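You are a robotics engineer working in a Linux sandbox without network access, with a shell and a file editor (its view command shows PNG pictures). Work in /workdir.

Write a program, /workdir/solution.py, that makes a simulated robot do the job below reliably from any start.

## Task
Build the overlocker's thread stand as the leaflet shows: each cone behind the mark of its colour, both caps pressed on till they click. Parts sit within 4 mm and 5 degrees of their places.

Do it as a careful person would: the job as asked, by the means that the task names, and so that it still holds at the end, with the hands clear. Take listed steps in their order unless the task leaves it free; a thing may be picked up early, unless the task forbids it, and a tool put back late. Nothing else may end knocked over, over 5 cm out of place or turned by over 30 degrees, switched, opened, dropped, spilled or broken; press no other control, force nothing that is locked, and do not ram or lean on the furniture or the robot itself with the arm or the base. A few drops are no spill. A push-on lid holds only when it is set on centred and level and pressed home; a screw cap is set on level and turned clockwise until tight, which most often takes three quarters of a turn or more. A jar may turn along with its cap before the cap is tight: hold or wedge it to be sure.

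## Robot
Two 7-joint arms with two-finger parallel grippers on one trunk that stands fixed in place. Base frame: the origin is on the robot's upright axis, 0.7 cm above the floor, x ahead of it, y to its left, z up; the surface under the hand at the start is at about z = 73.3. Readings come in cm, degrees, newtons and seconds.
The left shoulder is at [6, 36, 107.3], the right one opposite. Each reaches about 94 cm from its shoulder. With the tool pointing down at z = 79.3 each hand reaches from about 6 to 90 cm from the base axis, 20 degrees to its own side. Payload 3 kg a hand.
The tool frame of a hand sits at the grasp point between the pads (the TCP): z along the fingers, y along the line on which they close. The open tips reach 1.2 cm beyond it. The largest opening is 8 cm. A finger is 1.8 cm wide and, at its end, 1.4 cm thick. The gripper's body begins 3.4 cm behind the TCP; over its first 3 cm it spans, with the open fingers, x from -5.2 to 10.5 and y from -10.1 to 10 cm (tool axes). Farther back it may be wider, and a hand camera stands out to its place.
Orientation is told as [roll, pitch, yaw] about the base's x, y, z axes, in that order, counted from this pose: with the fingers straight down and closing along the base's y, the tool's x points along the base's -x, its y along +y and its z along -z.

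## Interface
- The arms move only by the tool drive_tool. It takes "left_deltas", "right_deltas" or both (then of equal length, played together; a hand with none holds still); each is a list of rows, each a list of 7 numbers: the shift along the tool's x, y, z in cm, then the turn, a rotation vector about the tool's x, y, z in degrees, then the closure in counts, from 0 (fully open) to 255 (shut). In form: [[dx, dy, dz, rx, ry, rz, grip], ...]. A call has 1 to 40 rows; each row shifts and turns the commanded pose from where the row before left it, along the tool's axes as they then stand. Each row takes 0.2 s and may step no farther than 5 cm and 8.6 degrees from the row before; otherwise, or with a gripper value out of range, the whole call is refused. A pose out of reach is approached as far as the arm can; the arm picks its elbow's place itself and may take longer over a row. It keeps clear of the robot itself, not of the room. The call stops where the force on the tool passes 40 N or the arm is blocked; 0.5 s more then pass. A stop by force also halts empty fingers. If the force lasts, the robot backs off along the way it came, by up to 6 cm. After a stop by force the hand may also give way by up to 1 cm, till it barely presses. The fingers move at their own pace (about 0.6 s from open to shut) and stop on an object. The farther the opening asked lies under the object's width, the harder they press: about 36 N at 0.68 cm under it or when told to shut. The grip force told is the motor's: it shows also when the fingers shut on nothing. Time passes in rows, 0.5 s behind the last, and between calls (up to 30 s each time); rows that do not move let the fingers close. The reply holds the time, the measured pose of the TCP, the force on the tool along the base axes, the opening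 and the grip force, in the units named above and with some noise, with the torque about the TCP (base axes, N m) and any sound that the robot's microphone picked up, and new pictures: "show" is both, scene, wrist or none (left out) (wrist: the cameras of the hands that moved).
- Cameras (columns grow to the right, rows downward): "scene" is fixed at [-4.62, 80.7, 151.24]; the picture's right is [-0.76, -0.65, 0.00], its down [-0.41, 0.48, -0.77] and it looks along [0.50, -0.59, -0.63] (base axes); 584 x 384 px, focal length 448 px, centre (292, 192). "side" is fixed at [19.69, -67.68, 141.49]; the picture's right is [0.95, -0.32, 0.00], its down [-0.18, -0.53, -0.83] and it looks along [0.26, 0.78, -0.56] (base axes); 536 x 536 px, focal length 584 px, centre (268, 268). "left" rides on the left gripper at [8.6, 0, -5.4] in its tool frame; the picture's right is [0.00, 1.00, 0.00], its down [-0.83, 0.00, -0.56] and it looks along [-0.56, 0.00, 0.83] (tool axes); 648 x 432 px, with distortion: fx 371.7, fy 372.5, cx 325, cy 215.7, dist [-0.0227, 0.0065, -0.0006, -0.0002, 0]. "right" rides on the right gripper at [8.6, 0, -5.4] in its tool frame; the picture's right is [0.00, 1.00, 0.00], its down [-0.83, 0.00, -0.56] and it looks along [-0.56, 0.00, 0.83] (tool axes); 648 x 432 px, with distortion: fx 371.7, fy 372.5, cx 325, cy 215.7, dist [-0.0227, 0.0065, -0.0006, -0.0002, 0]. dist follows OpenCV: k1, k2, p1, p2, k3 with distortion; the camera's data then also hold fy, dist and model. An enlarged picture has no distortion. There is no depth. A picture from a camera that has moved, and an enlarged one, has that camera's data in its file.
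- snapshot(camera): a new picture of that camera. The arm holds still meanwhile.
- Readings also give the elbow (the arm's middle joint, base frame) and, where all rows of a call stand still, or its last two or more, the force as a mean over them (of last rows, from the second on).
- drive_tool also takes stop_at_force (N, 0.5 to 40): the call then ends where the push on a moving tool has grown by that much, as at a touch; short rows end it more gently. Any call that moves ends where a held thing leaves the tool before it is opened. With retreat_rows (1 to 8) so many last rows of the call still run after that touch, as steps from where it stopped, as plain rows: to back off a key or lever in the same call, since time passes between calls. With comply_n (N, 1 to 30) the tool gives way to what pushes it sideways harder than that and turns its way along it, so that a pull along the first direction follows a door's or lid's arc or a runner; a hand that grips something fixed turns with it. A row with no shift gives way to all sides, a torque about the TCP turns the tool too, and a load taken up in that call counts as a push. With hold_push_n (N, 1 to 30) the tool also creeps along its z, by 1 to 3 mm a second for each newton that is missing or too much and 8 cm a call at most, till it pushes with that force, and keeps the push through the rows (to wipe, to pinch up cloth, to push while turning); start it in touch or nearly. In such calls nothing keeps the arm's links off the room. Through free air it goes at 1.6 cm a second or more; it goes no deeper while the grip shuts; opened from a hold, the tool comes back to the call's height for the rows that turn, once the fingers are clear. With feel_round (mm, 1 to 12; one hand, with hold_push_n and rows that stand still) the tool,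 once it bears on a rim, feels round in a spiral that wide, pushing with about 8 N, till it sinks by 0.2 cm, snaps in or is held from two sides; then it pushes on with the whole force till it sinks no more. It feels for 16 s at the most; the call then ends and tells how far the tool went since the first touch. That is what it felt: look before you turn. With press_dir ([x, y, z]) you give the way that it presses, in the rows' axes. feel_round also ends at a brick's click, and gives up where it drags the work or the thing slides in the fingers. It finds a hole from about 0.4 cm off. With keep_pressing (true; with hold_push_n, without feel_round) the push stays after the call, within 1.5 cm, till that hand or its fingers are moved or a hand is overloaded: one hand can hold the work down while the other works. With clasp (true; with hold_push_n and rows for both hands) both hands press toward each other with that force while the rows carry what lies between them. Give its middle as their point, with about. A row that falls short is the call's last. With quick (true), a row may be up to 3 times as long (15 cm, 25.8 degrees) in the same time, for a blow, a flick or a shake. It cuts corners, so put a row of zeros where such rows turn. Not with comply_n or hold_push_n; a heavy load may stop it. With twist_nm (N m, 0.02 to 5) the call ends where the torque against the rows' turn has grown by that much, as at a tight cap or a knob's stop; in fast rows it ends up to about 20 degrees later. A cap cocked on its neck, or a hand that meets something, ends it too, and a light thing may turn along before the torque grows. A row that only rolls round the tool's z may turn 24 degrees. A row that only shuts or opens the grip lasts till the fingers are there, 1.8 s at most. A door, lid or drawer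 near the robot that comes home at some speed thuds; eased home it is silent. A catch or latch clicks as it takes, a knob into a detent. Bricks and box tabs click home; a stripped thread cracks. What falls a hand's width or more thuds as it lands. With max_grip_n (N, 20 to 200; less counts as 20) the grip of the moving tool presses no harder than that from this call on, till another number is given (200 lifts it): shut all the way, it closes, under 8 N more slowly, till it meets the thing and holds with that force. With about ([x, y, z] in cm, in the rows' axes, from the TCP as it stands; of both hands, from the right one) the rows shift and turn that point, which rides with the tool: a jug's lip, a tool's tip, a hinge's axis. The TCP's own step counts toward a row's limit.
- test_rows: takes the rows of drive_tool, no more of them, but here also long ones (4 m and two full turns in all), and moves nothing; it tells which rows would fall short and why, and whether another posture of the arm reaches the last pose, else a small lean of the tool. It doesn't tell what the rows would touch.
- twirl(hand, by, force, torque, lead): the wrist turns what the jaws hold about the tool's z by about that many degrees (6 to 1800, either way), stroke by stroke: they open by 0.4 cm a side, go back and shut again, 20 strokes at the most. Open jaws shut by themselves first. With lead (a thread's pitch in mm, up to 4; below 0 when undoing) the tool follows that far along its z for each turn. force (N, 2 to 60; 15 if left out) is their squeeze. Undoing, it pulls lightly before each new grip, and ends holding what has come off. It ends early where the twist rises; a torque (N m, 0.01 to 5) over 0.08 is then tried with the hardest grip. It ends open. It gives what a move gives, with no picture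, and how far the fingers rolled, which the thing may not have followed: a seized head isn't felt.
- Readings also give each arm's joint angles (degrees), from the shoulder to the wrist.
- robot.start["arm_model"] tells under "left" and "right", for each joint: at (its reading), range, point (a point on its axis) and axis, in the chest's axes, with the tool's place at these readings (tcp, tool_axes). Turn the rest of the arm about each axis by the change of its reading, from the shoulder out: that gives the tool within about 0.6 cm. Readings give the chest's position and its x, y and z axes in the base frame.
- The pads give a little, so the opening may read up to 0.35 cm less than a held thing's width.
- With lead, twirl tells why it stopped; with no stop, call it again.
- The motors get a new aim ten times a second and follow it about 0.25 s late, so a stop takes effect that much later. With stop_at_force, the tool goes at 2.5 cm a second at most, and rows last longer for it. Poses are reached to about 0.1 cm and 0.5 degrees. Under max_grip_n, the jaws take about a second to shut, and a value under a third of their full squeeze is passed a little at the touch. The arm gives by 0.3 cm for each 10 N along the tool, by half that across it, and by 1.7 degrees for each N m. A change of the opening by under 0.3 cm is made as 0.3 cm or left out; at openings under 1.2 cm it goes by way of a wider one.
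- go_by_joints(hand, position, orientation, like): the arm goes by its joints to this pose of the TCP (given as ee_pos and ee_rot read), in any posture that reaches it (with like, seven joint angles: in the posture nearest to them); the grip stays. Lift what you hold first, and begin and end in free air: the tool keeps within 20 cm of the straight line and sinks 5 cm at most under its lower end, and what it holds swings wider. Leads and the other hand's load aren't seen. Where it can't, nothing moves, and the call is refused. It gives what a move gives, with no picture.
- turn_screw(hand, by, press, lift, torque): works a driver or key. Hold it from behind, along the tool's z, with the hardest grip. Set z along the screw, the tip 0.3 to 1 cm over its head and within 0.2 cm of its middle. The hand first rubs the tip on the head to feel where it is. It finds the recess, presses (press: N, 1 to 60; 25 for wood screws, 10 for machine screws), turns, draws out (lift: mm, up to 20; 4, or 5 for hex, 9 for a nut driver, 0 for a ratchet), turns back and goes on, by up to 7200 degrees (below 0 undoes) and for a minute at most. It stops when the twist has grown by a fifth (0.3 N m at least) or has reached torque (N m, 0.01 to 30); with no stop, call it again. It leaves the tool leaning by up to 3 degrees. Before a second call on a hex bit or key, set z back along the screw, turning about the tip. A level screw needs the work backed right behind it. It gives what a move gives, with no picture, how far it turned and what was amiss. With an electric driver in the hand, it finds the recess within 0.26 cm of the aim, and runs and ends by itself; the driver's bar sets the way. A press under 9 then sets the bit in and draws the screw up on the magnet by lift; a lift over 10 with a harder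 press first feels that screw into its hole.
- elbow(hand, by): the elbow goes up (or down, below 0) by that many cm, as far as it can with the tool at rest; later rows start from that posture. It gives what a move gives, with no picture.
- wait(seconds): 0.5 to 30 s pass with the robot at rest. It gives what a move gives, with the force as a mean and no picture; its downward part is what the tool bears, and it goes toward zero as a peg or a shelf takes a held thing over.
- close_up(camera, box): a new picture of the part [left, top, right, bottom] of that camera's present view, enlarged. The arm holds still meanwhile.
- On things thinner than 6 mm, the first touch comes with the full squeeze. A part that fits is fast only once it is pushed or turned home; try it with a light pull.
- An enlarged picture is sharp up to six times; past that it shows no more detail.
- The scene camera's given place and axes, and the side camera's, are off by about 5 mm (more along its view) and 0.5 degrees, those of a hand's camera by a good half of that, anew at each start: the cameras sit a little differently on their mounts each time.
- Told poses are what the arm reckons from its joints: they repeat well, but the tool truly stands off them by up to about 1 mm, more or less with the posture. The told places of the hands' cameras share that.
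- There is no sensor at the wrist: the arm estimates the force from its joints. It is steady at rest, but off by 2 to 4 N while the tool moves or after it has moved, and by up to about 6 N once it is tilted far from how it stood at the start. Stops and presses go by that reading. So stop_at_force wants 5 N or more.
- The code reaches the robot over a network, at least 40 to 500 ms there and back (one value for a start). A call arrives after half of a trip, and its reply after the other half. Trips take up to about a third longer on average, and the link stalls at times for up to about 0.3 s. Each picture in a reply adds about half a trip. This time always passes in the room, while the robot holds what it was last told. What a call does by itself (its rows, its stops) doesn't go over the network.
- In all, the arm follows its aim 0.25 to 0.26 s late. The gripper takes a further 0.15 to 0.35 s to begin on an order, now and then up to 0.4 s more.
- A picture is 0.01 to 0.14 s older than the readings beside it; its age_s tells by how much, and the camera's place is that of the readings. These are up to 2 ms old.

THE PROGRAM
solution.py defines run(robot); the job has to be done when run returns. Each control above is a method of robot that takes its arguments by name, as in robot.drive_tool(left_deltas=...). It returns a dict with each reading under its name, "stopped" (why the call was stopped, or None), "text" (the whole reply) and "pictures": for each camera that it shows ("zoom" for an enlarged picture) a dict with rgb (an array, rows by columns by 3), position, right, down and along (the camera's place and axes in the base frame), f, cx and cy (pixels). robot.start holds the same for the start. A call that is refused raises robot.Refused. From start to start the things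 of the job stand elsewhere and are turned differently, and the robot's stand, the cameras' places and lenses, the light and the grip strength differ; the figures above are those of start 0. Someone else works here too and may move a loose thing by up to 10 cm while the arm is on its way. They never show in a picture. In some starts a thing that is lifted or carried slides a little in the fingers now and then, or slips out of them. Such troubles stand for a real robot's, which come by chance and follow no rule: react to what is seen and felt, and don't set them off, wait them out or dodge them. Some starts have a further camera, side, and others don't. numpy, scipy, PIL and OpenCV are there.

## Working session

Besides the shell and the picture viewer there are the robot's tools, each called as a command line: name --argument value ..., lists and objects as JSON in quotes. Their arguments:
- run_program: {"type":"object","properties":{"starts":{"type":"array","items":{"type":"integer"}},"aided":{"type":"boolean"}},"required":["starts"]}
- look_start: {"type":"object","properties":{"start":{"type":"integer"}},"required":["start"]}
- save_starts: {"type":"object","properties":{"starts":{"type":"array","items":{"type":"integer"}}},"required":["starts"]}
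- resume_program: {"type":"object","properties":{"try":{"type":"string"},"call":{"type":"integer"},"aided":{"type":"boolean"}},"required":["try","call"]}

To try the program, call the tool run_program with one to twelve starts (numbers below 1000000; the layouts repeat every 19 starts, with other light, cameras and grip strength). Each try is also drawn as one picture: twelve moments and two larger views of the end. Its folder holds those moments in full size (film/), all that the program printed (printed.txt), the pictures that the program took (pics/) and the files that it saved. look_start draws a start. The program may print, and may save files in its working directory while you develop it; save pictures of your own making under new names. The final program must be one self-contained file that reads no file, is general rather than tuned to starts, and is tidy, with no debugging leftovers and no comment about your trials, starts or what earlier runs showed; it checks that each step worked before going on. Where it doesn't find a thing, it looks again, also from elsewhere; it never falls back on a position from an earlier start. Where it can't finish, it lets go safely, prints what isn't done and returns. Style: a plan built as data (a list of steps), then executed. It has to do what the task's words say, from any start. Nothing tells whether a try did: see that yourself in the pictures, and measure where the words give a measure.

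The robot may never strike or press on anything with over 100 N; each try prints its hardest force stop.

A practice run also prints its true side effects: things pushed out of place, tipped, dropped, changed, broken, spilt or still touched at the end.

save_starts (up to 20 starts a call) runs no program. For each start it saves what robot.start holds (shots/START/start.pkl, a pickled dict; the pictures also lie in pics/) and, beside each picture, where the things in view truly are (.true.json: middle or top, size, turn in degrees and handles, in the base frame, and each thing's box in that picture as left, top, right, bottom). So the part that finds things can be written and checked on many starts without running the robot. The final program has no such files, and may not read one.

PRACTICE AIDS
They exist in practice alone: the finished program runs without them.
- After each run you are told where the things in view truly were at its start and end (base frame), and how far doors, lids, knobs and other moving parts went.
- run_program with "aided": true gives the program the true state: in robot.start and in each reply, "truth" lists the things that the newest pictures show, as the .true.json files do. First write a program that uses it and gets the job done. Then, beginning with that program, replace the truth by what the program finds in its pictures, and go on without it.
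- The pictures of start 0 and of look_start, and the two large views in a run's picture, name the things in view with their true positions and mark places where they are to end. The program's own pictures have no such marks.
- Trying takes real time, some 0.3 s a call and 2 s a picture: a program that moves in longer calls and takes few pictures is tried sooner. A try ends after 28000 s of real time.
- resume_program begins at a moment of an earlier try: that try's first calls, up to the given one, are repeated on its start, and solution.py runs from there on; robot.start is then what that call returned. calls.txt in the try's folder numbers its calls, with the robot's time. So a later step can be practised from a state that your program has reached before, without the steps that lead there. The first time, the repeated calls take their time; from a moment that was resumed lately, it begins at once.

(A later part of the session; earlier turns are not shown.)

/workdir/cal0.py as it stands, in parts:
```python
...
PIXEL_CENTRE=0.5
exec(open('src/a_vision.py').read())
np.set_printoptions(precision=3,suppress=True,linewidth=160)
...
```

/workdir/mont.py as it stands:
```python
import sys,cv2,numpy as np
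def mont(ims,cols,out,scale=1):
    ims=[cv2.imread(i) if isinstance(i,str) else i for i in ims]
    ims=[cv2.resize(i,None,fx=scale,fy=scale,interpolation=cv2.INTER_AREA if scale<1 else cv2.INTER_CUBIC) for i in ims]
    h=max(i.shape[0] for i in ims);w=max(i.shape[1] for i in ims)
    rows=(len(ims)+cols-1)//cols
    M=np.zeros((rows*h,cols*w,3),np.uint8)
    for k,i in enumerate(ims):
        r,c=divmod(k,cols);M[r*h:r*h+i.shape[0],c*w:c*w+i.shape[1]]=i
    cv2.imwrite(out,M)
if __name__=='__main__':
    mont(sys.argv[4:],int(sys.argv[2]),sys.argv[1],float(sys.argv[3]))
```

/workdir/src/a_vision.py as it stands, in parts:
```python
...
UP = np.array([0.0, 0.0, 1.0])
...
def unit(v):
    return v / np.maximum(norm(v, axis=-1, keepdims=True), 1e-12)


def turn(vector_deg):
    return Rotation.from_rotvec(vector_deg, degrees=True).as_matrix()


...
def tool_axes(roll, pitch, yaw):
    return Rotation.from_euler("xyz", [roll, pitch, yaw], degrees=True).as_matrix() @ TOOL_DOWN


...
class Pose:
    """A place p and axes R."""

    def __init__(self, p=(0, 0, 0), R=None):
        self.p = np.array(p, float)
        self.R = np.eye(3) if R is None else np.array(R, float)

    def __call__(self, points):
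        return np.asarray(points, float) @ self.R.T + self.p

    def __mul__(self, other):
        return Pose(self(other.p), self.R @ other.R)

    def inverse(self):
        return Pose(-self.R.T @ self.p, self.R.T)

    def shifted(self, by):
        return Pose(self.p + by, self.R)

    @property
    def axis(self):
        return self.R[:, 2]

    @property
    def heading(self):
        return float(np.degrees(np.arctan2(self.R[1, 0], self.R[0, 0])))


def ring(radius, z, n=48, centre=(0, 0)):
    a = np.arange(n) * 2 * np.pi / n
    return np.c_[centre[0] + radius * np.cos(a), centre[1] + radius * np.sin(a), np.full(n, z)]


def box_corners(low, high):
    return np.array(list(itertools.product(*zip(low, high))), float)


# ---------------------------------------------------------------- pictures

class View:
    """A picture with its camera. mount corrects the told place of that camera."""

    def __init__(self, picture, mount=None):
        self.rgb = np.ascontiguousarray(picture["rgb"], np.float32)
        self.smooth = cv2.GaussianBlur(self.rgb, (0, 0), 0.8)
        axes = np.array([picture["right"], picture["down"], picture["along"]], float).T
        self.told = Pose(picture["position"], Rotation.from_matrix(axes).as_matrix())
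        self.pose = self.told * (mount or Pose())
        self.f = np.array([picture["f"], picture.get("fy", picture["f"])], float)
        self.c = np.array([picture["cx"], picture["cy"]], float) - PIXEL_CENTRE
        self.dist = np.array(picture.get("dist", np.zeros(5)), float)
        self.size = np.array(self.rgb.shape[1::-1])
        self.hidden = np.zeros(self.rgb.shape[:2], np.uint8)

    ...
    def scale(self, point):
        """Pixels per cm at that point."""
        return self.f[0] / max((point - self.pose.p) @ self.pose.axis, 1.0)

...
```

View /workdir/v/a.png

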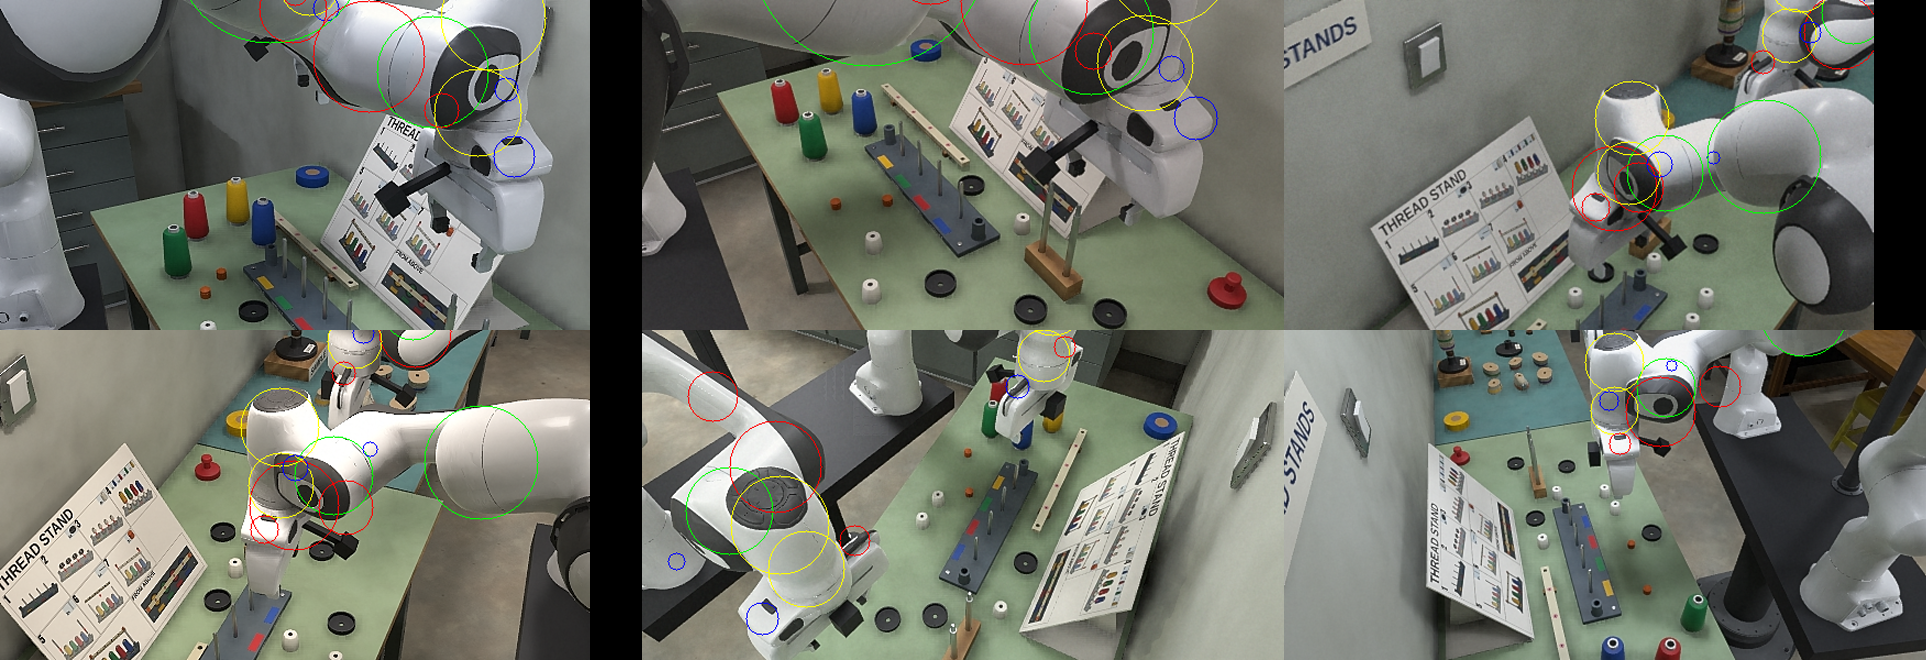

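```bash
cd /workdir
cat > src/0_head.py <<'E'
"""Builds the overlocker's thread stand: dishes, adapters, cones, masts, guide rail, caps.

The hand cameras are calibrated on the stand's coloured marks. Parts are found by colour and
measured by fitting their outlines: on the table, in the fingers and on their seats.
Units are cm, degrees and newtons.
"""
import itertools
from dataclasses import dataclass

import cv2
import numpy as np
from numpy.linalg import norm
from scipy.optimize import least_squares
from scipy.spatial.transform import Rotation

E
python3 - <<'E'
s=open('src/a_vision.py').read()
s=s[:s.index('# ---------------------------------------------------------------- pictures')]
s=s.replace('''def ring(''','''def level(p, heading=0.0):
    return Pose(p, turn([0, 0, heading]))


def grid(*ranges):
    return np.array(list(itertools.product(*ranges)), float)


def span(half, step):
    n = int(np.ceil(half / step))
    return np.linspace(-half, half, 2 * n + 1)


def ring(''')
s=s.replace('''def box_corners(low, high):
    return np.array(list(itertools.product(*zip(low, high))), float)
''','''def rectangle(centre, half_a, half_b):
    """Points round a rectangle, at most 1 cm apart."""
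    a, b = np.array(half_a, float), np.array(half_b, float)
    corners = np.array(centre, float) + np.array([a + b, b - a, -a - b, a - b, a + b])
    return np.concatenate([np.linspace(p, q, int(np.ceil(norm(q - p))), endpoint=False)
                           for p, q in zip(corners, corners[1:])])
''')
s=s.replace('''    @property
    def axis''','''    def turned(self, R, about):
        return Pose(about + R @ (self.p - about), R @ self.R)

    @property
    def axis''')
open('src/1_geometry.py','w').write(s)
E
mkdir -p old; mv src/a_vision.py old/; sed -i 's#src/a_vision#old/a_vision#' cal0.py
cat > src/2_pictures.py <<'E'
# ---------------------------------------------------------------- pictures

# Colours against the table's own, in log units: red over green, blue over green, brightness.
COLOURS = {
    "yellow": ((0.15, 0.52), (-9.0, -0.45), (-1.6, 9.0)),
    "green": ((-9.0, -0.22), (-1.2, 0.05), (-1.6, 9.0)),
    "red": ((0.55, 9.0), (-0.15, 0.7), (-2.6, 9.0)),
    "blue": ((-9.0, 0.05), (0.48, 9.0), (-2.2, 9.0)),
    "orange": ((0.55, 1.3), (-9.0, -0.12), (-1.9, 9.0)),
    "wood": ((0.22, 0.55), (-0.5, -0.03), (-1.4, 0.3)),
    "white": ((0.04, 0.2), (0.085, 0.3), (-0.42, 9.0)),
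    "cream": ((0.08, 0.22), (-0.03, 0.14), (-0.3, 9.0)),
    "black": ((0.035, 0.25), (0.1, 0.42), (-9.0, -0.42)),
    "slate": ((-0.1, 0.06), (0.17, 0.42), (-1.5, 0.1)),
    "table": ((-0.1, 0.065), (-0.13, 0.085), (-1.2, 0.6)),
}


class View:
    """A picture with its camera. mount corrects the told place of that camera."""

    def __init__(self, picture, mount):
        self.rgb = np.ascontiguousarray(picture["rgb"], np.float32)
        self.smooth = cv2.GaussianBlur(self.rgb, (0, 0), 0.8)
        axes = np.array([picture["right"], picture["down"], picture["along"]], float).T
        self.told = Pose(picture["position"], Rotation.from_matrix(axes).as_matrix())
        self.pose = self.told * mount
        self.f = np.array([picture["f"], picture.get("fy", picture["f"])], float)
        self.c = np.array([picture["cx"], picture["cy"]], float) - 0.5
        self.dist = np.array(picture.get("dist", np.zeros(5)), float)
        self.size = np.array(self.rgb.shape[1::-1])
        self.hidden = np.zeros(self.rgb.shape[:2], np.uint8)
        self.tones = None
        self.fields = {}

    def distort(self, xy):
        k1, k2, p1, p2, k3 = self.dist
        x, y = xy[..., 0], xy[..., 1]
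        r2 = np.minimum(x * x + y * y, 2.0)
        k = 1 + r2 * (k1 + r2 * (k2 + r2 * k3))
        return np.stack([x * k + 2 * p1 * x * y + p2 * (r2 + 2 * x * x),
                         y * k + p1 * (r2 + 2 * y * y) + 2 * p2 * x * y], -1)

    def project(self, points, pose=None):
        pose = pose or self.pose
        q = (np.asarray(points, float) - pose.p) @ pose.R
        return self.distort(np.clip(q[..., :2] / np.maximum(q[..., 2:], 0.05), -9, 9)) * self.f + self.c

    def rays(self, pixels):
        seen = (np.asarray(pixels, float) - self.c) / self.f
        xy = seen.copy()
        for _ in range(8):
            xy += seen - self.distort(xy)
        return unit(np.concatenate([xy, np.ones_like(xy[..., :1])], -1)) @ self.pose.R.T

    def on_level(self, pixels, z):
        rays = self.rays(pixels)
        return self.pose.p + rays * (z - self.pose.p[2]) / np.minimum(rays[..., 2:], -1e-3)

    def scale(self, point):
        """Pixels per cm at that point."""
        return self.f[0] / max((point - self.pose.p) @ self.pose.axis, 1.0)

    def lookup(self, image, pixels):
        index = np.clip(np.round(pixels), 0, self.size - 1).astype(int)
        return image[index[..., 1], index[..., 0]]

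    def shows(self, pixels, margin=3):
        inside = np.all((pixels >= margin) & (pixels <= self.size - 1 - margin), -1)
        return inside & (self.lookup(self.hidden, pixels) == 0)

    def hide(self, points):
        """Leaves out of all measurements what the convex solid round these points covers."""
        hull = cv2.convexHull(np.round(self.project(points)).astype(np.int32))
        cv2.fillConvexPoly(self.hidden, hull, 1)

    def balance(self, tint=None):
        """Rates all colours against the table's, whose tint may be known. Returns the tint."""
        r, g, b = np.moveaxis(np.log(self.smooth + 2), 2, 0)
        tones = np.dstack([r - g, b - g, g])
        if tint is None:
            greenness = g - (r + b) / 2
            table = (greenness > 0.09) & (greenness < 0.3) & (r - g > -0.3) & (b < g)
        else:
            table = norm(tones[..., :2] - tint, axis=2) < 0.08
        table &= (g > np.log(45)) & (self.hidden == 0)
        if table.mean() > 0.02:
            reference = np.median(tones[table], 0)
        else:
            reference = np.r_[np.median(tones, (0, 1))[:2] if tint is None else tint, np.percentile(g, 75)]
        self.tones = (tones - reference).astype(np.float32)
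        return reference[:2]

    def mask(self, colour):
        low, high = zip(*COLOURS[colour])
        return (cv2.inRange(self.tones, low, high) > 0) & (self.hidden == 0)

    def blobs(self, colour, z, least, most):
        """The pixels of each patch of that colour whose area on the level z lies in the range."""
        mask = cv2.morphologyEx(self.mask(colour).astype(np.uint8), cv2.MORPH_CLOSE, np.ones((3, 3)))
        mask = cv2.morphologyEx(mask, cv2.MORPH_OPEN, np.ones((5, 5)))
        count, labels, stats, centres = cv2.connectedComponentsWithStats(mask)
        found = []
        for i in range(1, count):
            area = stats[i, cv2.CC_STAT_AREA] / self.scale(self.on_level(centres[i], z)) ** 2
            if least <= area <= most:
                found.append(np.argwhere(labels == i)[:, ::-1].astype(float))
        return found

    def edge_field(self, blur):
        """The doubled direction of the edge at each pixel; its length tells how clear it is."""
        if blur not in self.fields:
            image = cv2.GaussianBlur(np.log(self.smooth + 15), (0, 0), blur)
            gx, gy = (cv2.Sobel(image, cv2.CV_32F, *d) / 8 for d in ((1, 0), (0, 1)))
            xx, yy, xy = (gx * gx).sum(2), (gy * gy).sum(2), (gx * gy).sum(2)
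            self.fields[blur] = np.dstack([xx - yy, 2 * xy]) / (xx + yy + (0.06 / blur) ** 2)[..., None]
        return self.fields[blur]

    def normals(self, points, tangents):
        pixels = self.project(points)
        along = unit(self.project(points + 0.01 * tangents) - pixels)
        return pixels, along[:, ::-1] * [1, -1]

    def nearest_edges(self, pixels, normals, reach):
        """How far along each normal the best edge lies, and how clear it is (0 to 1)."""
        steps = np.arange(-reach - 2, reach + 2.01, 0.5)
        lines = pixels[:, None] + steps[:, None] * normals[:, None]
        along = (normals[:, ::-1] * [1, -1])[:, None]
        colour = np.mean([cv2.remap(self.smooth, (lines + k * along).astype(np.float32), None,
                                    cv2.INTER_LINEAR, borderMode=cv2.BORDER_REPLICATE)
                          for k in (-1.5, 0, 1.5)], 0)
        slope = norm(colour[:, 4:] - colour[:, :-4], axis=2)
        before, here, after, steps = slope[:, :-2], slope[:, 1:-1], slope[:, 2:], steps[3:-3]
        peaks = here * (here >= before) * (here > after)
        best = np.arange(len(pixels)), np.argmax(peaks * np.exp(-(steps / reach) ** 2), 1)
        bend = np.minimum(before[best] - 2 * here[best] + after[best], -1e-6)
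        offsets = steps[best[1]] + 0.25 * np.clip((before[best] - after[best]) / bend, -1, 1)
        return offsets, np.clip((peaks[best] / (colour.mean((1, 2)) + 15) - 0.03) / 0.07, 0, 1)


# ---------------------------------------------------------------- fitting outlines

class Shape:
    """The edges that a thing shows: outlines of convex pieces, and loops on flat faces."""

    def __init__(self, pieces=(), loops=()):
        self.pieces, self.loops = list(pieces), list(loops)

    def edges(self, view, pose, count=160):
        """Points and tangents of the edges in sight, in the thing's own frame."""
        eye = pose.inverse()(view.pose.p)
        lines = [piece[cv2.convexHull(view.project(pose(piece)).astype(np.float32), returnPoints=False)[:, 0]]
                 for piece in self.pieces]
        lines += [loop for loop, normal in self.loops if unit(eye - loop.mean(0)) @ normal > 0.2]
        if not lines:
            return np.zeros((0, 3)), np.zeros((0, 3))
        a, b = np.concatenate(lines), np.concatenate([np.roll(line, -1, 0) for line in lines])
        lengths = np.minimum(norm(view.project(pose(b)) - view.project(pose(a)), axis=1), 3000) + 1e-9
        ends = np.cumsum(lengths)
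        at = np.arange(0, ends[-1], 2.5)
        i = np.searchsorted(ends, at)
        points = b[i] + ((ends[i] - at) / lengths[i])[:, None] * (a[i] - b[i])
        seen = np.flatnonzero(view.shows(view.project(pose(points))))
        if len(seen) > count:
            seen = seen[np.linspace(0, len(seen) - 1, count).astype(int)]
        return points[seen], unit(b - a)[i[seen]]


def nudged(pose, frame, change):
    """The pose, shifted by change[:3] and turned by change[3:] in and about the frame."""
    return pose.turned(turn(frame.R @ change[3:]), frame.p).shifted(frame.R @ change[:3])


def search(shape, views, pose, frame, changes, step):
    """The best of the nudged poses, which lie about step apart, by how well the edges match."""
    turns, shifts = turn(changes[:, 3:] @ frame.R.T), changes[:, :3] @ frame.R.T + frame.p
    scores, total = np.zeros(len(changes)), 0
    for view in views:
        points, tangents = shape.edges(view, pose, 90)
        if len(points) < 8:
            continue
        _, n = view.normals(pose(points), tangents @ pose.R.T)
        wanted = np.c_[n[:, 0] ** 2 - n[:, 1] ** 2, 2 * n[:, 0] * n[:, 1]]
        field = view.edge_field(int(np.clip(round(0.5 * step * view.scale(pose(points).mean(0))), 1, 6)))
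        pixels = view.project((pose(points) - frame.p) @ turns.transpose(0, 2, 1) + shifts[:, None])
        scores += (np.maximum((view.lookup(field, pixels) * wanted).sum(2), 0) ** 2 * view.shows(pixels)).sum(1)
        total += len(points)
    remoteness = norm(changes / np.maximum(abs(changes).max(0), 1e-9), axis=1)
    best = np.argmax(scores / max(total, 1) - 0.02 * remoteness)
    return nudged(pose, frame, changes[best]), scores[best] / max(total, 1)


def refine(shape, views, pose, frame, freedom, reaches=(4, 3, 2, 2)):
    """Draws the pose onto the edges; freedom is how far it is expected to shift and turn.

    Returns the pose and the share of its edges that the pictures confirm.
    """
    freedom, change, support = np.array(freedom, float), np.zeros(6), 0.0
    for reach in reaches:
        now = nudged(pose, frame, change * freedom)
        slopes, offsets, weights, slack = [], [], [], []
        for view in views:
            points, tangents = shape.edges(view, now)
            if len(points) < 8:
                continue
            points = now(points)
            pixels, normals = view.normals(points, tangents @ now.R.T)
            offset, weight = view.nearest_edges(pixels, normals, reach)
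            moves = [np.tile(a, (len(points), 1)) for a in frame.R.T]
            moves += [np.radians(np.cross(a, points - frame.p)) for a in frame.R.T]
            moved = view.project(points + 1e-3 * np.array(moves))
            slopes.append(((moved - pixels) * normals).sum(2).T * 1e3 * freedom)
            offsets.append(offset)
            weights.append(weight)
            slack.append(np.full(len(points), max(1.0, 0.03 * view.scale(points.mean(0)))))
        if not slopes:
            return pose, 0.0
        slopes, offsets, weights, slack = map(np.concatenate, (slopes, offsets, weights, slack))
        step = np.zeros(6)
        for softness in (reach, reach / 2, 0.7, 0.7):
            w = weights / (1 + ((offsets - slopes @ step) / (softness * slack)) ** 2) ** 2 / slack ** 2
            step = np.linalg.solve((slopes.T * w) @ slopes + np.eye(6), (slopes.T * w) @ offsets - change)
        change += step
        support = float(np.mean((abs(offsets - slopes @ step) < slack) * np.minimum(2 * weights, 1)))
    return nudged(pose, frame, change * freedom), support


def colour_match(views, colour, places, inside, outside):
    """For each place (x, y, z, heading): the colour's share on the inside less that on the outside."""
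    points = np.r_[inside, outside]
    turns = turn(places[:, 3:] * UP)
    points = points @ turns.transpose(0, 2, 1) + places[:, None, :3]
    hits, seen = np.zeros(points.shape[:2]), np.zeros(points.shape[:2])
    for view in views:
        pixels = view.project(points)
        shown = view.shows(pixels)
        seen += shown
        hits += shown & view.lookup(view.mask(colour), pixels)
    share = hits / np.maximum(seen, 1)
    return share[:, :len(inside)].mean(1) - share[:, len(inside):].mean(1)


E
cat > src/3_things.py <<'E'
# ---------------------------------------------------------------- the things

# The stand's frame: origin on the plate between the middle pins, x away from the marks.
PLATE_THICKNESS = 1.4
PIN_Y, PIN_HEIGHT = (11.4, 3.8, -3.8, -11.4), 8.6
SOCKET_Y, SOCKET_HEIGHT = (17.2, -17.2), 3.8
MARK_X, MARK_COLOURS = -4.2, ("yellow", "green", "red", "blue")
MAST_SHOULDER, MAST_LENGTH = 16.5, 18.6
BLOCK_SIZE, BLOCK_HOLES_Y, BLOCK_FLOOR = (3.6, 11.0, 3.4), (3.2, -3.2), 0.4
LEAFLET_SIZE, LEAFLET_LEAN = (42.0, 29.7), 25.0


def rings(*profile):
    return np.concatenate([ring(radius, z) for radius, z in profile])


def box_loops(size):
    """The faces of a box that stands on the origin."""
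    half = np.diag(size) / 2
    return [(rectangle(half[2] + sign * half[k], half[k - 1], half[k - 2]), sign * np.eye(3)[k])
            for k in range(3) for sign in (1, -1)]


STAND = Shape(loops=[(rectangle([MARK_X, y, 0.03], [0.8, 0, 0], [0, 2.2, 0]), UP) for y in PIN_Y]
              + [(ring(0.7, SOCKET_HEIGHT, centre=(0, y)), UP) for y in SOCKET_Y])
BLOCK = Shape(loops=box_loops(BLOCK_SIZE))


@dataclass(frozen=True, eq=False)
class Kind:
    """A sort of part. Its frame has the origin in the middle of its foot and z upward."""
    name: str
    shape: Shape
    radius: float
    height: float
    areas: tuple        # of its patch of colour in a picture
    width: float        # between the pads
    hold_at: float      # the height of the TCP over its foot


DISH = Kind("dish", Shape([rings((2.7, 0), (2.7, 1.2))],
                          [(ring(2.45, 1.2), UP), (ring(0.45, 0.3), UP), (ring(0.45, 0), -UP)]),
            2.7, 1.2, (6, 45), 5.4, 1.4)
ADAPTER = Kind("adapter", Shape([rings((1.6, 0), (1.3, 2.9), (1.16, 3.2))],
                                [(ring(1.16, 3.2), UP), (ring(0.44, 3.2), UP), (ring(0.44, 0), -UP),
                                 (ring(1.6, 0), -UP)]),
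               1.6, 3.2, (1.5, 20), 2.85, 2.8)
CONE = Kind("cone", Shape([rings((2.35, 0.6), (2.7, 1.2), (2.2, 9.2), (1.9, 9.7))],
                          [(ring(1.02, 10.5), UP), (ring(0.72, 10.5), UP)]),
            2.7, 10.5, (7, 110), 4.65, 8.0)
MAST = Kind("mast", Shape([rings((0.6, 0), (0.6, MAST_SHOULDER)),
                           rings((0.4, MAST_SHOULDER), (0.4, 18.35), (0.2, MAST_LENGTH))],
                          [(ring(0.6, MAST_SHOULDER), UP), (ring(0.2, MAST_LENGTH), UP)]),
            0.6, MAST_LENGTH, (0, 0), 1.2, 15.7)
RAIL = Kind("rail", Shape(loops=box_loops((2.0, 37.0, 1.0))
                          + [(ring(0.5, z, 24, (0, y)), (2 * z - 1) * UP)
                             for y in PIN_Y + SOCKET_Y for z in (0, 1)]),
            1.0, 1.0, (12, 160), 2.0, 1.38)
CAP = Kind("cap", Shape([rings((1.0, 0), (1.0, 1.5), (0.5, 1.87), (0.05, 2.0))],
                        [(ring(1.0, 1.5), UP), (ring(1.0, 0), -UP), (ring(0.43, 0), -UP)]),
           1.0, 2.0, (1.2, 9), 2.0, 1.45)


@dataclass(eq=False)
class Part:
    kind: Kind
    colour: str
    pose: Pose
    score: float = 1.0

    @property
    def centre(self):
        return self.pose(UP * self.kind.height / 2)


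E
cat > src/4_finding.py <<'E'
# ---------------------------------------------------------------- finding things

def find_stand(view, rough_z):
    """The stand's pose and the colours of its marks, pin by pin, if all four are in the picture."""
    spots = [(colour, view.on_level(blob.mean(0), rough_z))
             for colour in MARK_COLOURS for blob in view.blobs(colour, rough_z, 2.5, 16)]
    length = PIN_Y[0] - PIN_Y[-1]
    for (_, first), (_, last) in itertools.permutations(spots, 2):
        if not 0.7 < norm(first - last) / length < 1.4:
            continue
        wanted = np.linspace(first, last, 4)
        row = [min(spots, key=lambda spot: norm(spot[1] - place)) for place in wanted]
        colours = [colour for colour, _ in row]
        if len(set(colours)) < 4 or norm([place for _, place in row] - wanted, axis=1).max() > 0.6:
            continue
        middle = view.pose.p + (wanted.mean(0) - view.pose.p) * length / norm(first - last)
        across = np.cross(first - last, UP)
        pose = level(middle, np.degrees(np.arctan2(across[1], across[0]))) * Pose([-MARK_X, 0, 0])
        plate = view.project(pose(grid((-2, -1, 0, 1), span(15, 1), [0])))
        if view.lookup(view.mask("slate"), plate).mean() < 0.3:
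            continue
        pose, support = refine(STAND, [view], pose, pose, (2, 2, 2, 0, 0, 3), (5, 3, 2, 2))
        if support > 0.6:
            return pose, colours
    return None, None


def calibrate(stand, views):
    """Finds the stand and the error of one camera's mount together, from views all round."""
    expected = np.array([2, 2, 2, 0.1, 0.1, 3, 0.3, 0.3, 0.5, 0.3, 0.3, 0.3])
    values = np.zeros(12)

    def unpack(x):
        return nudged(stand, stand, x[:6]), Pose(x[6:9], turn(x[9:]))

    def misfit(x):
        pose, mount = unpack(x)
        parts = [((view.project(pose(points), view.told * mount) - targets) * normals).sum(1) * weights
                 for view, points, targets, normals, weights in sightings]
        return np.concatenate(parts + [x / expected])

    sightings = []
    for view in views:
        pose, _ = search(STAND, [view], stand, stand, grid(span(1.3, 0.1), span(1.3, 0.1), *[[0]] * 4), 0.2)
        pose, support = refine(STAND, [view], pose, pose, (2, 2, 2, 0.5, 0.5, 2), (6, 4, 3, 2, 2))
        if support > 0.55:
            points, tangents = STAND.edges(view, pose)
            pixels, normals = view.normals(pose(points), tangents @ pose.R.T)
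            offsets, weights = view.nearest_edges(pixels, normals, 2)
            sightings.append((view, points, pixels + offsets[:, None] * normals, normals,
                              weights * (abs(offsets) < 1.2)))
    if len(sightings) < 3:
        return None, None
    pose, mount = unpack(least_squares(misfit, values, x_scale=expected).x)
    return level(pose.p, pose.heading), mount


def resting_axes(kind):
    """The ways that a round part comes to rest: each its axes and the height of its middle."""
    points = np.concatenate(kind.shape.pieces) - UP * kind.height / 2
    ways = [(np.eye(3), kind.height / 2)]
    if kind is not CONE:
        ways.append((turn([180, 0, 0]), kind.height / 2))
    if kind is not DISH:
        taper = {ADAPTER: 5.9, CONE: 3.6}.get(kind, 0.0)
        lying = turn([0, 90 + taper, 0])
        ways += [(turn([0, 0, h]) @ lying, -(points @ lying.T)[:, 2].min()) for h in range(0, 360, 20)]
    return ways


def colour_share(view, kind, colour, pose):
    """How much of the part's place in the picture has its colour, and how much of it is in sight."""
    middle = UP * kind.height / 2
    skin = kind.shape.pieces[0][::3] - middle
    pixels = view.project(pose(middle + np.r_[0.85 * skin, 0.55 * skin]))
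    shown = view.shows(pixels)
    return (view.lookup(view.mask(colour), pixels) & shown).sum() / max(shown.sum(), 1), shown.mean()


def fit_resting(views, kind, pose, within):
    """Fits a round part that rests like this, somewhere near."""
    frame = Pose(pose(UP * kind.height / 2))
    step = max(within / 8, 0.05)
    pose, _ = search(kind.shape, views, pose, frame, grid(span(within, step), span(within, step), *[[0]] * 4), step)
    spin = 0 if abs(pose.axis[2]) > 0.99 else 10
    reach = max(3, min(10, 0.15 * views[0].scale(frame.p)))
    return refine(kind.shape, views, pose, Pose(pose(UP * kind.height / 2)), (0.5, 0.5, 0, 0, 0, spin),
                  (reach, 0.7 * reach, 2, 2))


def find_round(view, kind, colour, floor_at, any_way):
    """The round parts of that kind and colour in a picture.

    floor_at gives the height of what a part would rest on at a place, or None to pass it over.
    """
    found = []
    for blob in view.blobs(colour, floor_at(None) + kind.height / 2, *kind.areas):
        floor = floor_at(view.on_level(blob.mean(0), floor_at(None) + kind.height / 2))
        if floor is None:
            continue
        best = None
        for axes, height in resting_axes(kind)[:None if any_way else 1]:
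            middle = view.on_level(blob.mean(0), floor + height)
            pose, support = fit_resting([view], kind, Pose(middle - axes @ UP * kind.height / 2, axes),
                                        0.5 + 0.45 * kind.radius)
            share, shown = colour_share(view, kind, colour, pose)
            if shown > 0.6 and share > 0.3 and (best is None or support > best.score):
                best = Part(kind, colour, pose, support)
                if axes[2, 2] > 0.99 and support > 0.85:
                    break
        if best and best.score > 0.55:
            found.append(best)
    return found


def long_way(view, blob, z):
    """The middle, the heading across and the length of a longish patch on the level z."""
    points = view.on_level(blob[::3], z)
    along = np.linalg.svd(points - points.mean(0), full_matrices=False)[2][0]
    reach = (points - points.mean(0)) @ along
    middle = points.mean(0) + along * (reach.max() + reach.min()) / 2
    return middle, np.degrees(np.arctan2(-along[0], along[1])), np.ptp(reach)


def find_bar(views, shape, size, colour, floors, allowed):
    """The best fit of a longish box of that colour that lies on one of the floors, and its score."""
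    width, length, height = size
    inside = grid((-0.3 * width, 0.3 * width), span(length / 2 - 0.5, 1.5), [height])
    outside = np.r_[grid((-width / 2 - 2, width / 2 + 2), span(length / 2, length / 4), [height]),
                    grid((-0.5, 0, 0.5), (-length / 2 - 0.8, length / 2 + 0.8), [height])]
    guesses = []
    for view in views:
        for blob in view.blobs(colour, floors[0] + height, 0.1 * width * length, 3 * width * length):
            for floor in floors:
                middle, heading, seen = long_way(view, blob, floor + height)
                if allowed(middle) and 0.25 * length < seen < 1.6 * length:
                    line = level(middle - UP * height, heading)
                    shifts = grid((-0.6, 0, 0.6), span(abs(length - seen) / 2 + 0.1, 0.7), [0])
                    guesses += [[*place, heading] for place in line(shifts)]
    if not guesses:
        return None, 0.0
    guesses = np.array(guesses)
    scores = colour_match(views, colour, guesses, inside, outside)
    best = None, 0.0
    for floor in floors:
        on_floor = np.where(abs(guesses[:, 2] - floor) < 1e-6, scores, -1)
        if on_floor.max() > 0.35:
            guess = guesses[np.argmax(on_floor)]
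            pose = level(guess[:3], guess[3])
            changes = grid(span(0.8, 0.2), span(1.2, 0.2), [0], [0], [0], span(60 / length, 20 / length))
            pose, _ = search(shape, views, pose, pose, changes, 0.2)
            fit = refine(shape, views, pose, pose, (0.5, 0.5, 0.01, 0, 0, 2))
            best = max(best, fit, key=lambda found: found[1])
    return best


def find_leaflet(views, stand, table_z):
    """The pose of the middle of the leaflet's lower edge, with x to its back."""
    width, length = LEAFLET_SIZE
    lean = turn([0, LEAFLET_LEAN, 0])
    inside = np.r_[grid([0], span(width / 2 - 0.8, 4), [0.8]), grid([0], (0.8 - width / 2, width / 2 - 0.8), (3, 6, 9, 12))]
    outside = np.r_[grid([0], span(width / 2, 4), [-1]), grid([0], (-1 - width / 2, width / 2 + 1), (3, 6, 9, 12))]
    pose, score = level([*stand.p[:2], table_z], stand.heading), 0.0
    for xs, ys, headings in ((np.arange(5, 40, 1.2), span(36, 3), span(24, 4)),
                             (span(1.5, 0.3), span(4, 0.5), span(3, 1))):
        changes = grid(xs, ys, [0], headings)
        places = np.c_[pose(changes[:, :3]), pose.heading + changes[:, 3]]
        scores = colour_match(views, "white", places, inside @ lean.T, outside @ lean.T)
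        best = places[np.argmax(scores)]
        pose, score = level(best[:3], best[3]), scores.max()
    return pose if score > 0.35 else None


E
cat > build.py <<'E'
#!/usr/bin/env python3
import glob,sys
s=''.join(open(f).read() for f in sorted(glob.glob('src/*.py'))).rstrip()+'\n'
open('lib.py','w').write(s)
for a in sys.argv[1:]: s+='\n\n'+open(f'src_dev/{a}.py').read()
open('solution.py','w').write(s)
E
chmod +x build.py; mkdir -p src_dev; ./build.py
cat > t1.py <<'E'
from lib import *
import pickle,sys,time
np.set_printoptions(precision=2,suppress=True,linewidth=160)
def mk(l):
    v=View(l['pic'],Pose());r=l['read'];s=l['side'];T=Pose(r[s+'_ee_pos'],tool_axes(*r[s+'_ee_rot']))
    for k in(1,-1): v.hide(T(np.r_[grid((-1.2,1.2),(k*3.6,k*5.8),(1.6,)),grid((-1.5,1.5),(k*3.6,k*7),(-3.4,))]))
    v.balance();v.side=s;v.tag=l['tag'];return v
def load(s):
    L=pickle.load(open(f'runs/004_start{s}/log.pkl','rb'));T=pickle.load(open(f'runs/004_start{s}/truth.pkl','rb'))
    V=[mk(l) for l in L];F=[find_stand(v,78) for v in V]
    st=[f for f in F if f[0]][0][0];out=[]
    for side in('left','right'):
        p,m=calibrate(st,[v for v in V if v.side==side]);out.append(p);st=p
        for v in V:
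            if v.side==side: v.pose=v.told*m
    return V,T,out,F
if __name__=='__main__':
  for s in sys.argv[1:]:
    t0=time.time();V,T,(a,b),F=load(s);st=level((a.p+b.p)/2,(a.heading+b.heading)/2);tz=st.p[2]-1.4
    print('==',s,[int(f[0] is not None) for f in F],a.p-b.p,round(a.heading-b.heading,2),'tz',round(tz,2),T[0]['foot_top_z'][0],round(time.time()-t0,1))
    lf=find_leaflet(V[:4]+V[5::4],st,tz);q=st.inverse()*lf;print(' leaf',q.p,round(q.heading,1),end=' ')
    ok=lambda p:not(abs(lf.inverse()(p)[1])<22 and lf.inverse()(p)[0]>0) and abs(st.inverse()(p)[1])<60 and -26<st.inverse()(p)[0]<36
    p,sc=find_bar(V,BLOCK,BLOCK_SIZE,'wood',[tz],ok);q=st.inverse()*p;print('block',q.p,round(q.heading,1),round(sc,2),end=' ')
    p,sc=find_bar(V,RAIL.shape,(2,37,1),'cream',[tz,tz+1.2],ok);t=[t for t in T if 'rail' in t['name']][0];print('rail',p(UP*.5)-t['centre'],round(sc,2),round(time.time()-t0,1))
    for kind,cols,nm in((DISH,['black'],'cone dish'),(ADAPTER,['white'],'cone adapter'),(CONE,MARK_COLOURS,'overlock cone'),(CAP,['orange'],'mast cap')):
        tr=np.array([t['centre'] for t in T if t['name']==nm]);hit=[[] for t in tr];bad=[];errs=[0]
        for v in V:
            for c in cols:
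                for p in find_round(v,kind,c,lambda p:tz if p is None or ok(p) else None,False):
                    d=norm((tr-p.centre)[:,:2],axis=1)
                    if d.min()<.35: hit[d.argmin()].append(p.score);errs.append(d.min())
                    else: bad.append((*np.round(p.centre[:2],1).tolist(),round(p.score,2),round(float(d.min()),1)))
        if kind is CAP and bad:
            c=np.median(np.array(bad)[:,:2],0);n=len(bad);bad=[b for b in bad if norm(b[:2]-c)>.4]+[n]
        print('  ',kind.name,[(len(h),round(float(np.median(h)),2) if h else 0) for h in hit],'err',np.percentile(errs,[50,100]),'bad',bad,round(time.time()-t0,1))
E
python3 t1.py 1 2 3 4 5 6 7 8 26
```

```text
== 1 [0, 0, 1, 0, 1, 1, 1, 1, 1, 1, 1, 1] [ 0.07 -0.01  0.02] -0.1 tz 73.12 73.1 0.8
 leaf [14.6 -2.  -1.4] 0.0 block [  6.05 -31.06  -1.38] -0.1 0.88 rail [0.09 0.04 0.02] 0.83 1.7
   dish [(1, 0.72), (7, 0.65), (6, 0.64), (2, 0.62)] err [0.08 0.17] bad [] 2.1
   adapter [(8, 0.92), (9, 0.79), (11, 0.89), (10, 0.93)] err [0.08 0.2 ] bad [(34.7, 53.2, 0.56, 55.8)] 2.6
   cone [(2, 0.97), (1, 0.92), (2, 0.98), (2, 0.98)] err [0.09 0.2 ] bad [(40.3, 38.9, 0.81, 0.4), (59.6, 45.5, 0.91, 0.7)] 2.8
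   cap [(9, 1.0)] err [0.12 0.25] bad [12] 3.0
== 2 [0, 0, 1, 1, 1, 1, 1, 1, 1, 1, 1, 1] [-0.06  0.03  0.02] 0.02 tz 73.93 74.0 0.8
 leaf [13.7  2.5 -1.4] 2.0 block [  6.07 -31.14  -1.39] 180.0 0.85 rail [-0.03  0.01 -0.07] 0.93 1.7
   dish [(7, 0.61), (2, 0.7), (4, 0.71), (7, 0.62)] err [0.09 0.29] bad [] 2.1
   adapter [(12, 0.82), (4, 0.82), (1, 0.81), (10, 0.86)] err [0.07 0.2 ] bad [] 2.6
   cone [(1, 0.93), (2, 0.95), (2, 0.99), (5, 0.92)] err [0.07 0.3 ] bad [] 2.8
   cap [(10, 0.99)] err [0.05 0.11] bad [9] 2.9
== 3 [0, 0, 1, 1, 1, 1, 1, 1, 1, 1, 1, 1] [ 0.05 -0.03  0.1 ] 0.06 tz 73.89 73.8 0.7
 leaf [13.7 -4.5 -1.4] -1.0 block [  6.01 -31.07  -1.39] -0.2 0.81 rail [-0.01 -0.02  0.08] 0.89 1.5
   dish [(5, 0.67), (2, 0.66), (9, 0.71), (1, 0.66)] err [0.11 0.2 ] bad [] 1.9
   adapter [(9, 0.84), (2, 0.75), (3, 0.93), (7, 0.91)] err [0.08 0.25] bad [(56.3, 59.1, 0.59, 52.4)] 2.4
   cone [(2, 0.99), (1, 0.98), (1, 0.97), (3, 0.96)] err [0.07 0.1 ] bad [(53.7, 44.0, 0.82, 0.4)] 2.6
   cap [(6, 1.0)] err [0.09 0.13] bad [11] 2.8
== 4 [0, 0, 1, 0, 1, 1, 1, 1, 1, 1, 1, 1] [-0.06 -0.09 -0.4 ] -0.09 tz 74.98 74.7 0.7
 leaf [13.1 -5.  -1.4] -3.0 block [  6.22 -31.08  -1.4 ] 0.1 0.6 rail [-0.2   0.03  0.27] 0.51 1.5
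   dish [(5, 0.61), (6, 0.59), (2, 0.67), (1, 0.74)] err [0.09 0.3 ] bad [] 1.8
   adapter [(6, 0.86), (12, 0.76), (10, 0.78), (6, 0.81)] err [0.12 0.25] bad [] 2.4
   cone [(2, 0.86), (2, 0.92), (1, 0.9), (2, 0.96)] err [0.25 0.3 ] bad [(56.5, 49.9, 0.69, 0.9), (56.9, 50.1, 0.72, 0.6), (56.8, 49.5, 0.62, 1.2)] 2.6
   cap [(4, 1.0)] err [0.17 0.28] bad [(41.7, 37.9, 1.0, 0.4), 11] 2.7
== 5 [0, 0, 1, 1, 1, 1, 1, 1, 1, 1, 1, 1] [ 0.04  0.01 -0.04] 0.02 tz 73.23 73.2 0.7
 leaf [13.77 -0.98 -1.4 ] 3.0 block [  6.02 -31.11  -1.38] 179.8 0.85 rail [-0.06  0.07  0.03] 0.88 1.5
   dish [(2, 0.59), (1, 0.57), (10, 0.68), (7, 0.63)] err [0.07 0.15] bad [] 1.8
   adapter [(7, 0.83), (12, 0.75), (3, 0.85), (5, 0.69)] err [0.08 0.14] bad [] 2.3
   cone [(2, 0.93), (2, 0.84), (2, 0.99), (3, 0.99)] err [0.06 0.17] bad [(50.0, 37.7, 0.7, 0.5)] 2.6
   cap [(5, 1.0)] err [0.08 0.13] bad [12] 2.8
== 6 [0, 0, 1, 1, 1, 1, 1, 1, 1, 1, 1, 1] [ 0.02 -0.   -0.14] 0.02 tz 73.59 73.7 0.7
 leaf [14.9 -2.  -1.4] 0.0 block [  6.06 -31.14  -1.39] -0.1 0.81 rail [-0.   -0.02 -0.1 ] 0.86 1.6
   dish [(10, 0.71), (3, 0.67), (7, 0.75), (2, 0.58)] err [0.13 0.31] bad [] 1.9
   adapter [(4, 0.86), (11, 0.82), (5, 0.86), (10, 0.8)] err [0.1  0.33] bad [(42.3, 46.3, 0.59, 31.0)] 2.4
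   cone [(2, 0.93), (1, 0.96), (1, 0.95), (3, 0.93)] err [0.07 0.13] bad [(68.0, 73.6, 0.62, 27.9)] 2.6
   cap [(5, 1.0)] err [0.1  0.14] bad [10] 2.8
== 7 [1, 0, 1, 0, 1, 1, 1, 1, 1, 1, 1, 1] [ 0.02  0.11 -0.  ] 0.07 tz 74.53 74.5 0.7
 leaf [14.   0.5 -1.4] -1.0 block [  6.02 -31.14  -1.38] -180.0 0.83 rail [ 0.03 -0.11  0.03] 0.84 1.6
   dish [(8, 0.62), (3, 0.64), (2, 0.62), (7, 0.67)] err [0.17 0.29] bad [(75.0, -6.5, 0.66, 0.4), (81.1, -26.7, 0.64, 0.5)] 2.0
   adapter [(7, 0.84), (6, 0.9), (9, 0.83), (12, 0.83)] err [0.09 0.22] bad [] 2.5
   cone [(2, 0.97), (3, 0.94), (2, 1.0), (3, 0.99)] err [0.06 0.34] bad [] 2.8
   cap [(7, 1.0)] err [0.09 0.11] bad [10] 2.9
== 8 [1, 1, 0, 0, 1, 1, 1, 1, 0, 1, 1, 1] [-0.09  0.03  0.01] 0.05 tz 73.56 73.6 0.7
 leaf [15.2 -2.5 -1.4] -0.0 block [  6.05 -31.09  -1.39] 179.9 0.85 rail [-0.02  0.01 -0.03] 0.89 1.6
   dish [(6, 0.87), (3, 0.6), (3, 0.7), (6, 0.66)] err [0.08 0.15] bad [] 1.9
   adapter [(12, 0.8), (8, 0.73), (10, 0.8), (5, 0.79)] err [0.07 0.14] bad [] 2.5
   cone [(2, 0.9), (2, 0.91), (2, 0.98), (3, 0.96)] err [0.04 0.15] bad [(47.5, 22.5, 0.86, 0.4), (62.7, 23.5, 0.98, 0.5)] 2.8
   cap [(12, 1.0)] err [0.07 0.14] bad [11] 3.0
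== 26 [1, 0, 1, 0, 1, 1, 1, 1, 1, 1, 1, 1] [-0.   -0.02 -0.01] -0.25 tz 73.45 73.4 0.7
 leaf [14.3  0.5 -1.4] -1.0 block [  6.06 -31.07  -1.39] -179.7 0.71 rail [-0.04 -0.06  0.04] 0.78 1.6
   dish [(8, 0.67), (3, 0.62), (2, 0.65), (6, 0.72)] err [0.18 0.34] bad [(81.5, -26.6, 0.74, 0.6)] 1.9
   adapter [(8, 0.76), (6, 0.89), (7, 0.82), (12, 0.73)] err [0.08 0.18] bad [] 2.4
   cone [(2, 0.9), (3, 0.92), (2, 0.98), (2, 0.97)] err [0.05 0.28] bad [(64.0, 33.9, 0.66, 0.4)] 2.6
   cap [(7, 1.0)] err [0.03 0.24] bad [10] 2.8
```

```bash
cd /workdir; cat > t2.py <<'E'
from t1 import *
from mont import mont
ims=[]
for s in (1,5,8):
    V,T,_,F=load(s)
    for side in('left','right'):
        vs=[v for v in V if v.side==side]
        im=np.mean([v.rgb for v in vs],0) if side=='left' else vs[1].rgb
        im=(255*(im/255)**.6).astype(np.uint8)[310:,:,::-1]
        im=im[:,70:220] if side=='left' else im[:,430:580]
        ims.append(im)
mont(ims,3,'v/a.png',4)
E
python3 t2.py
```

```text
(no output)
```

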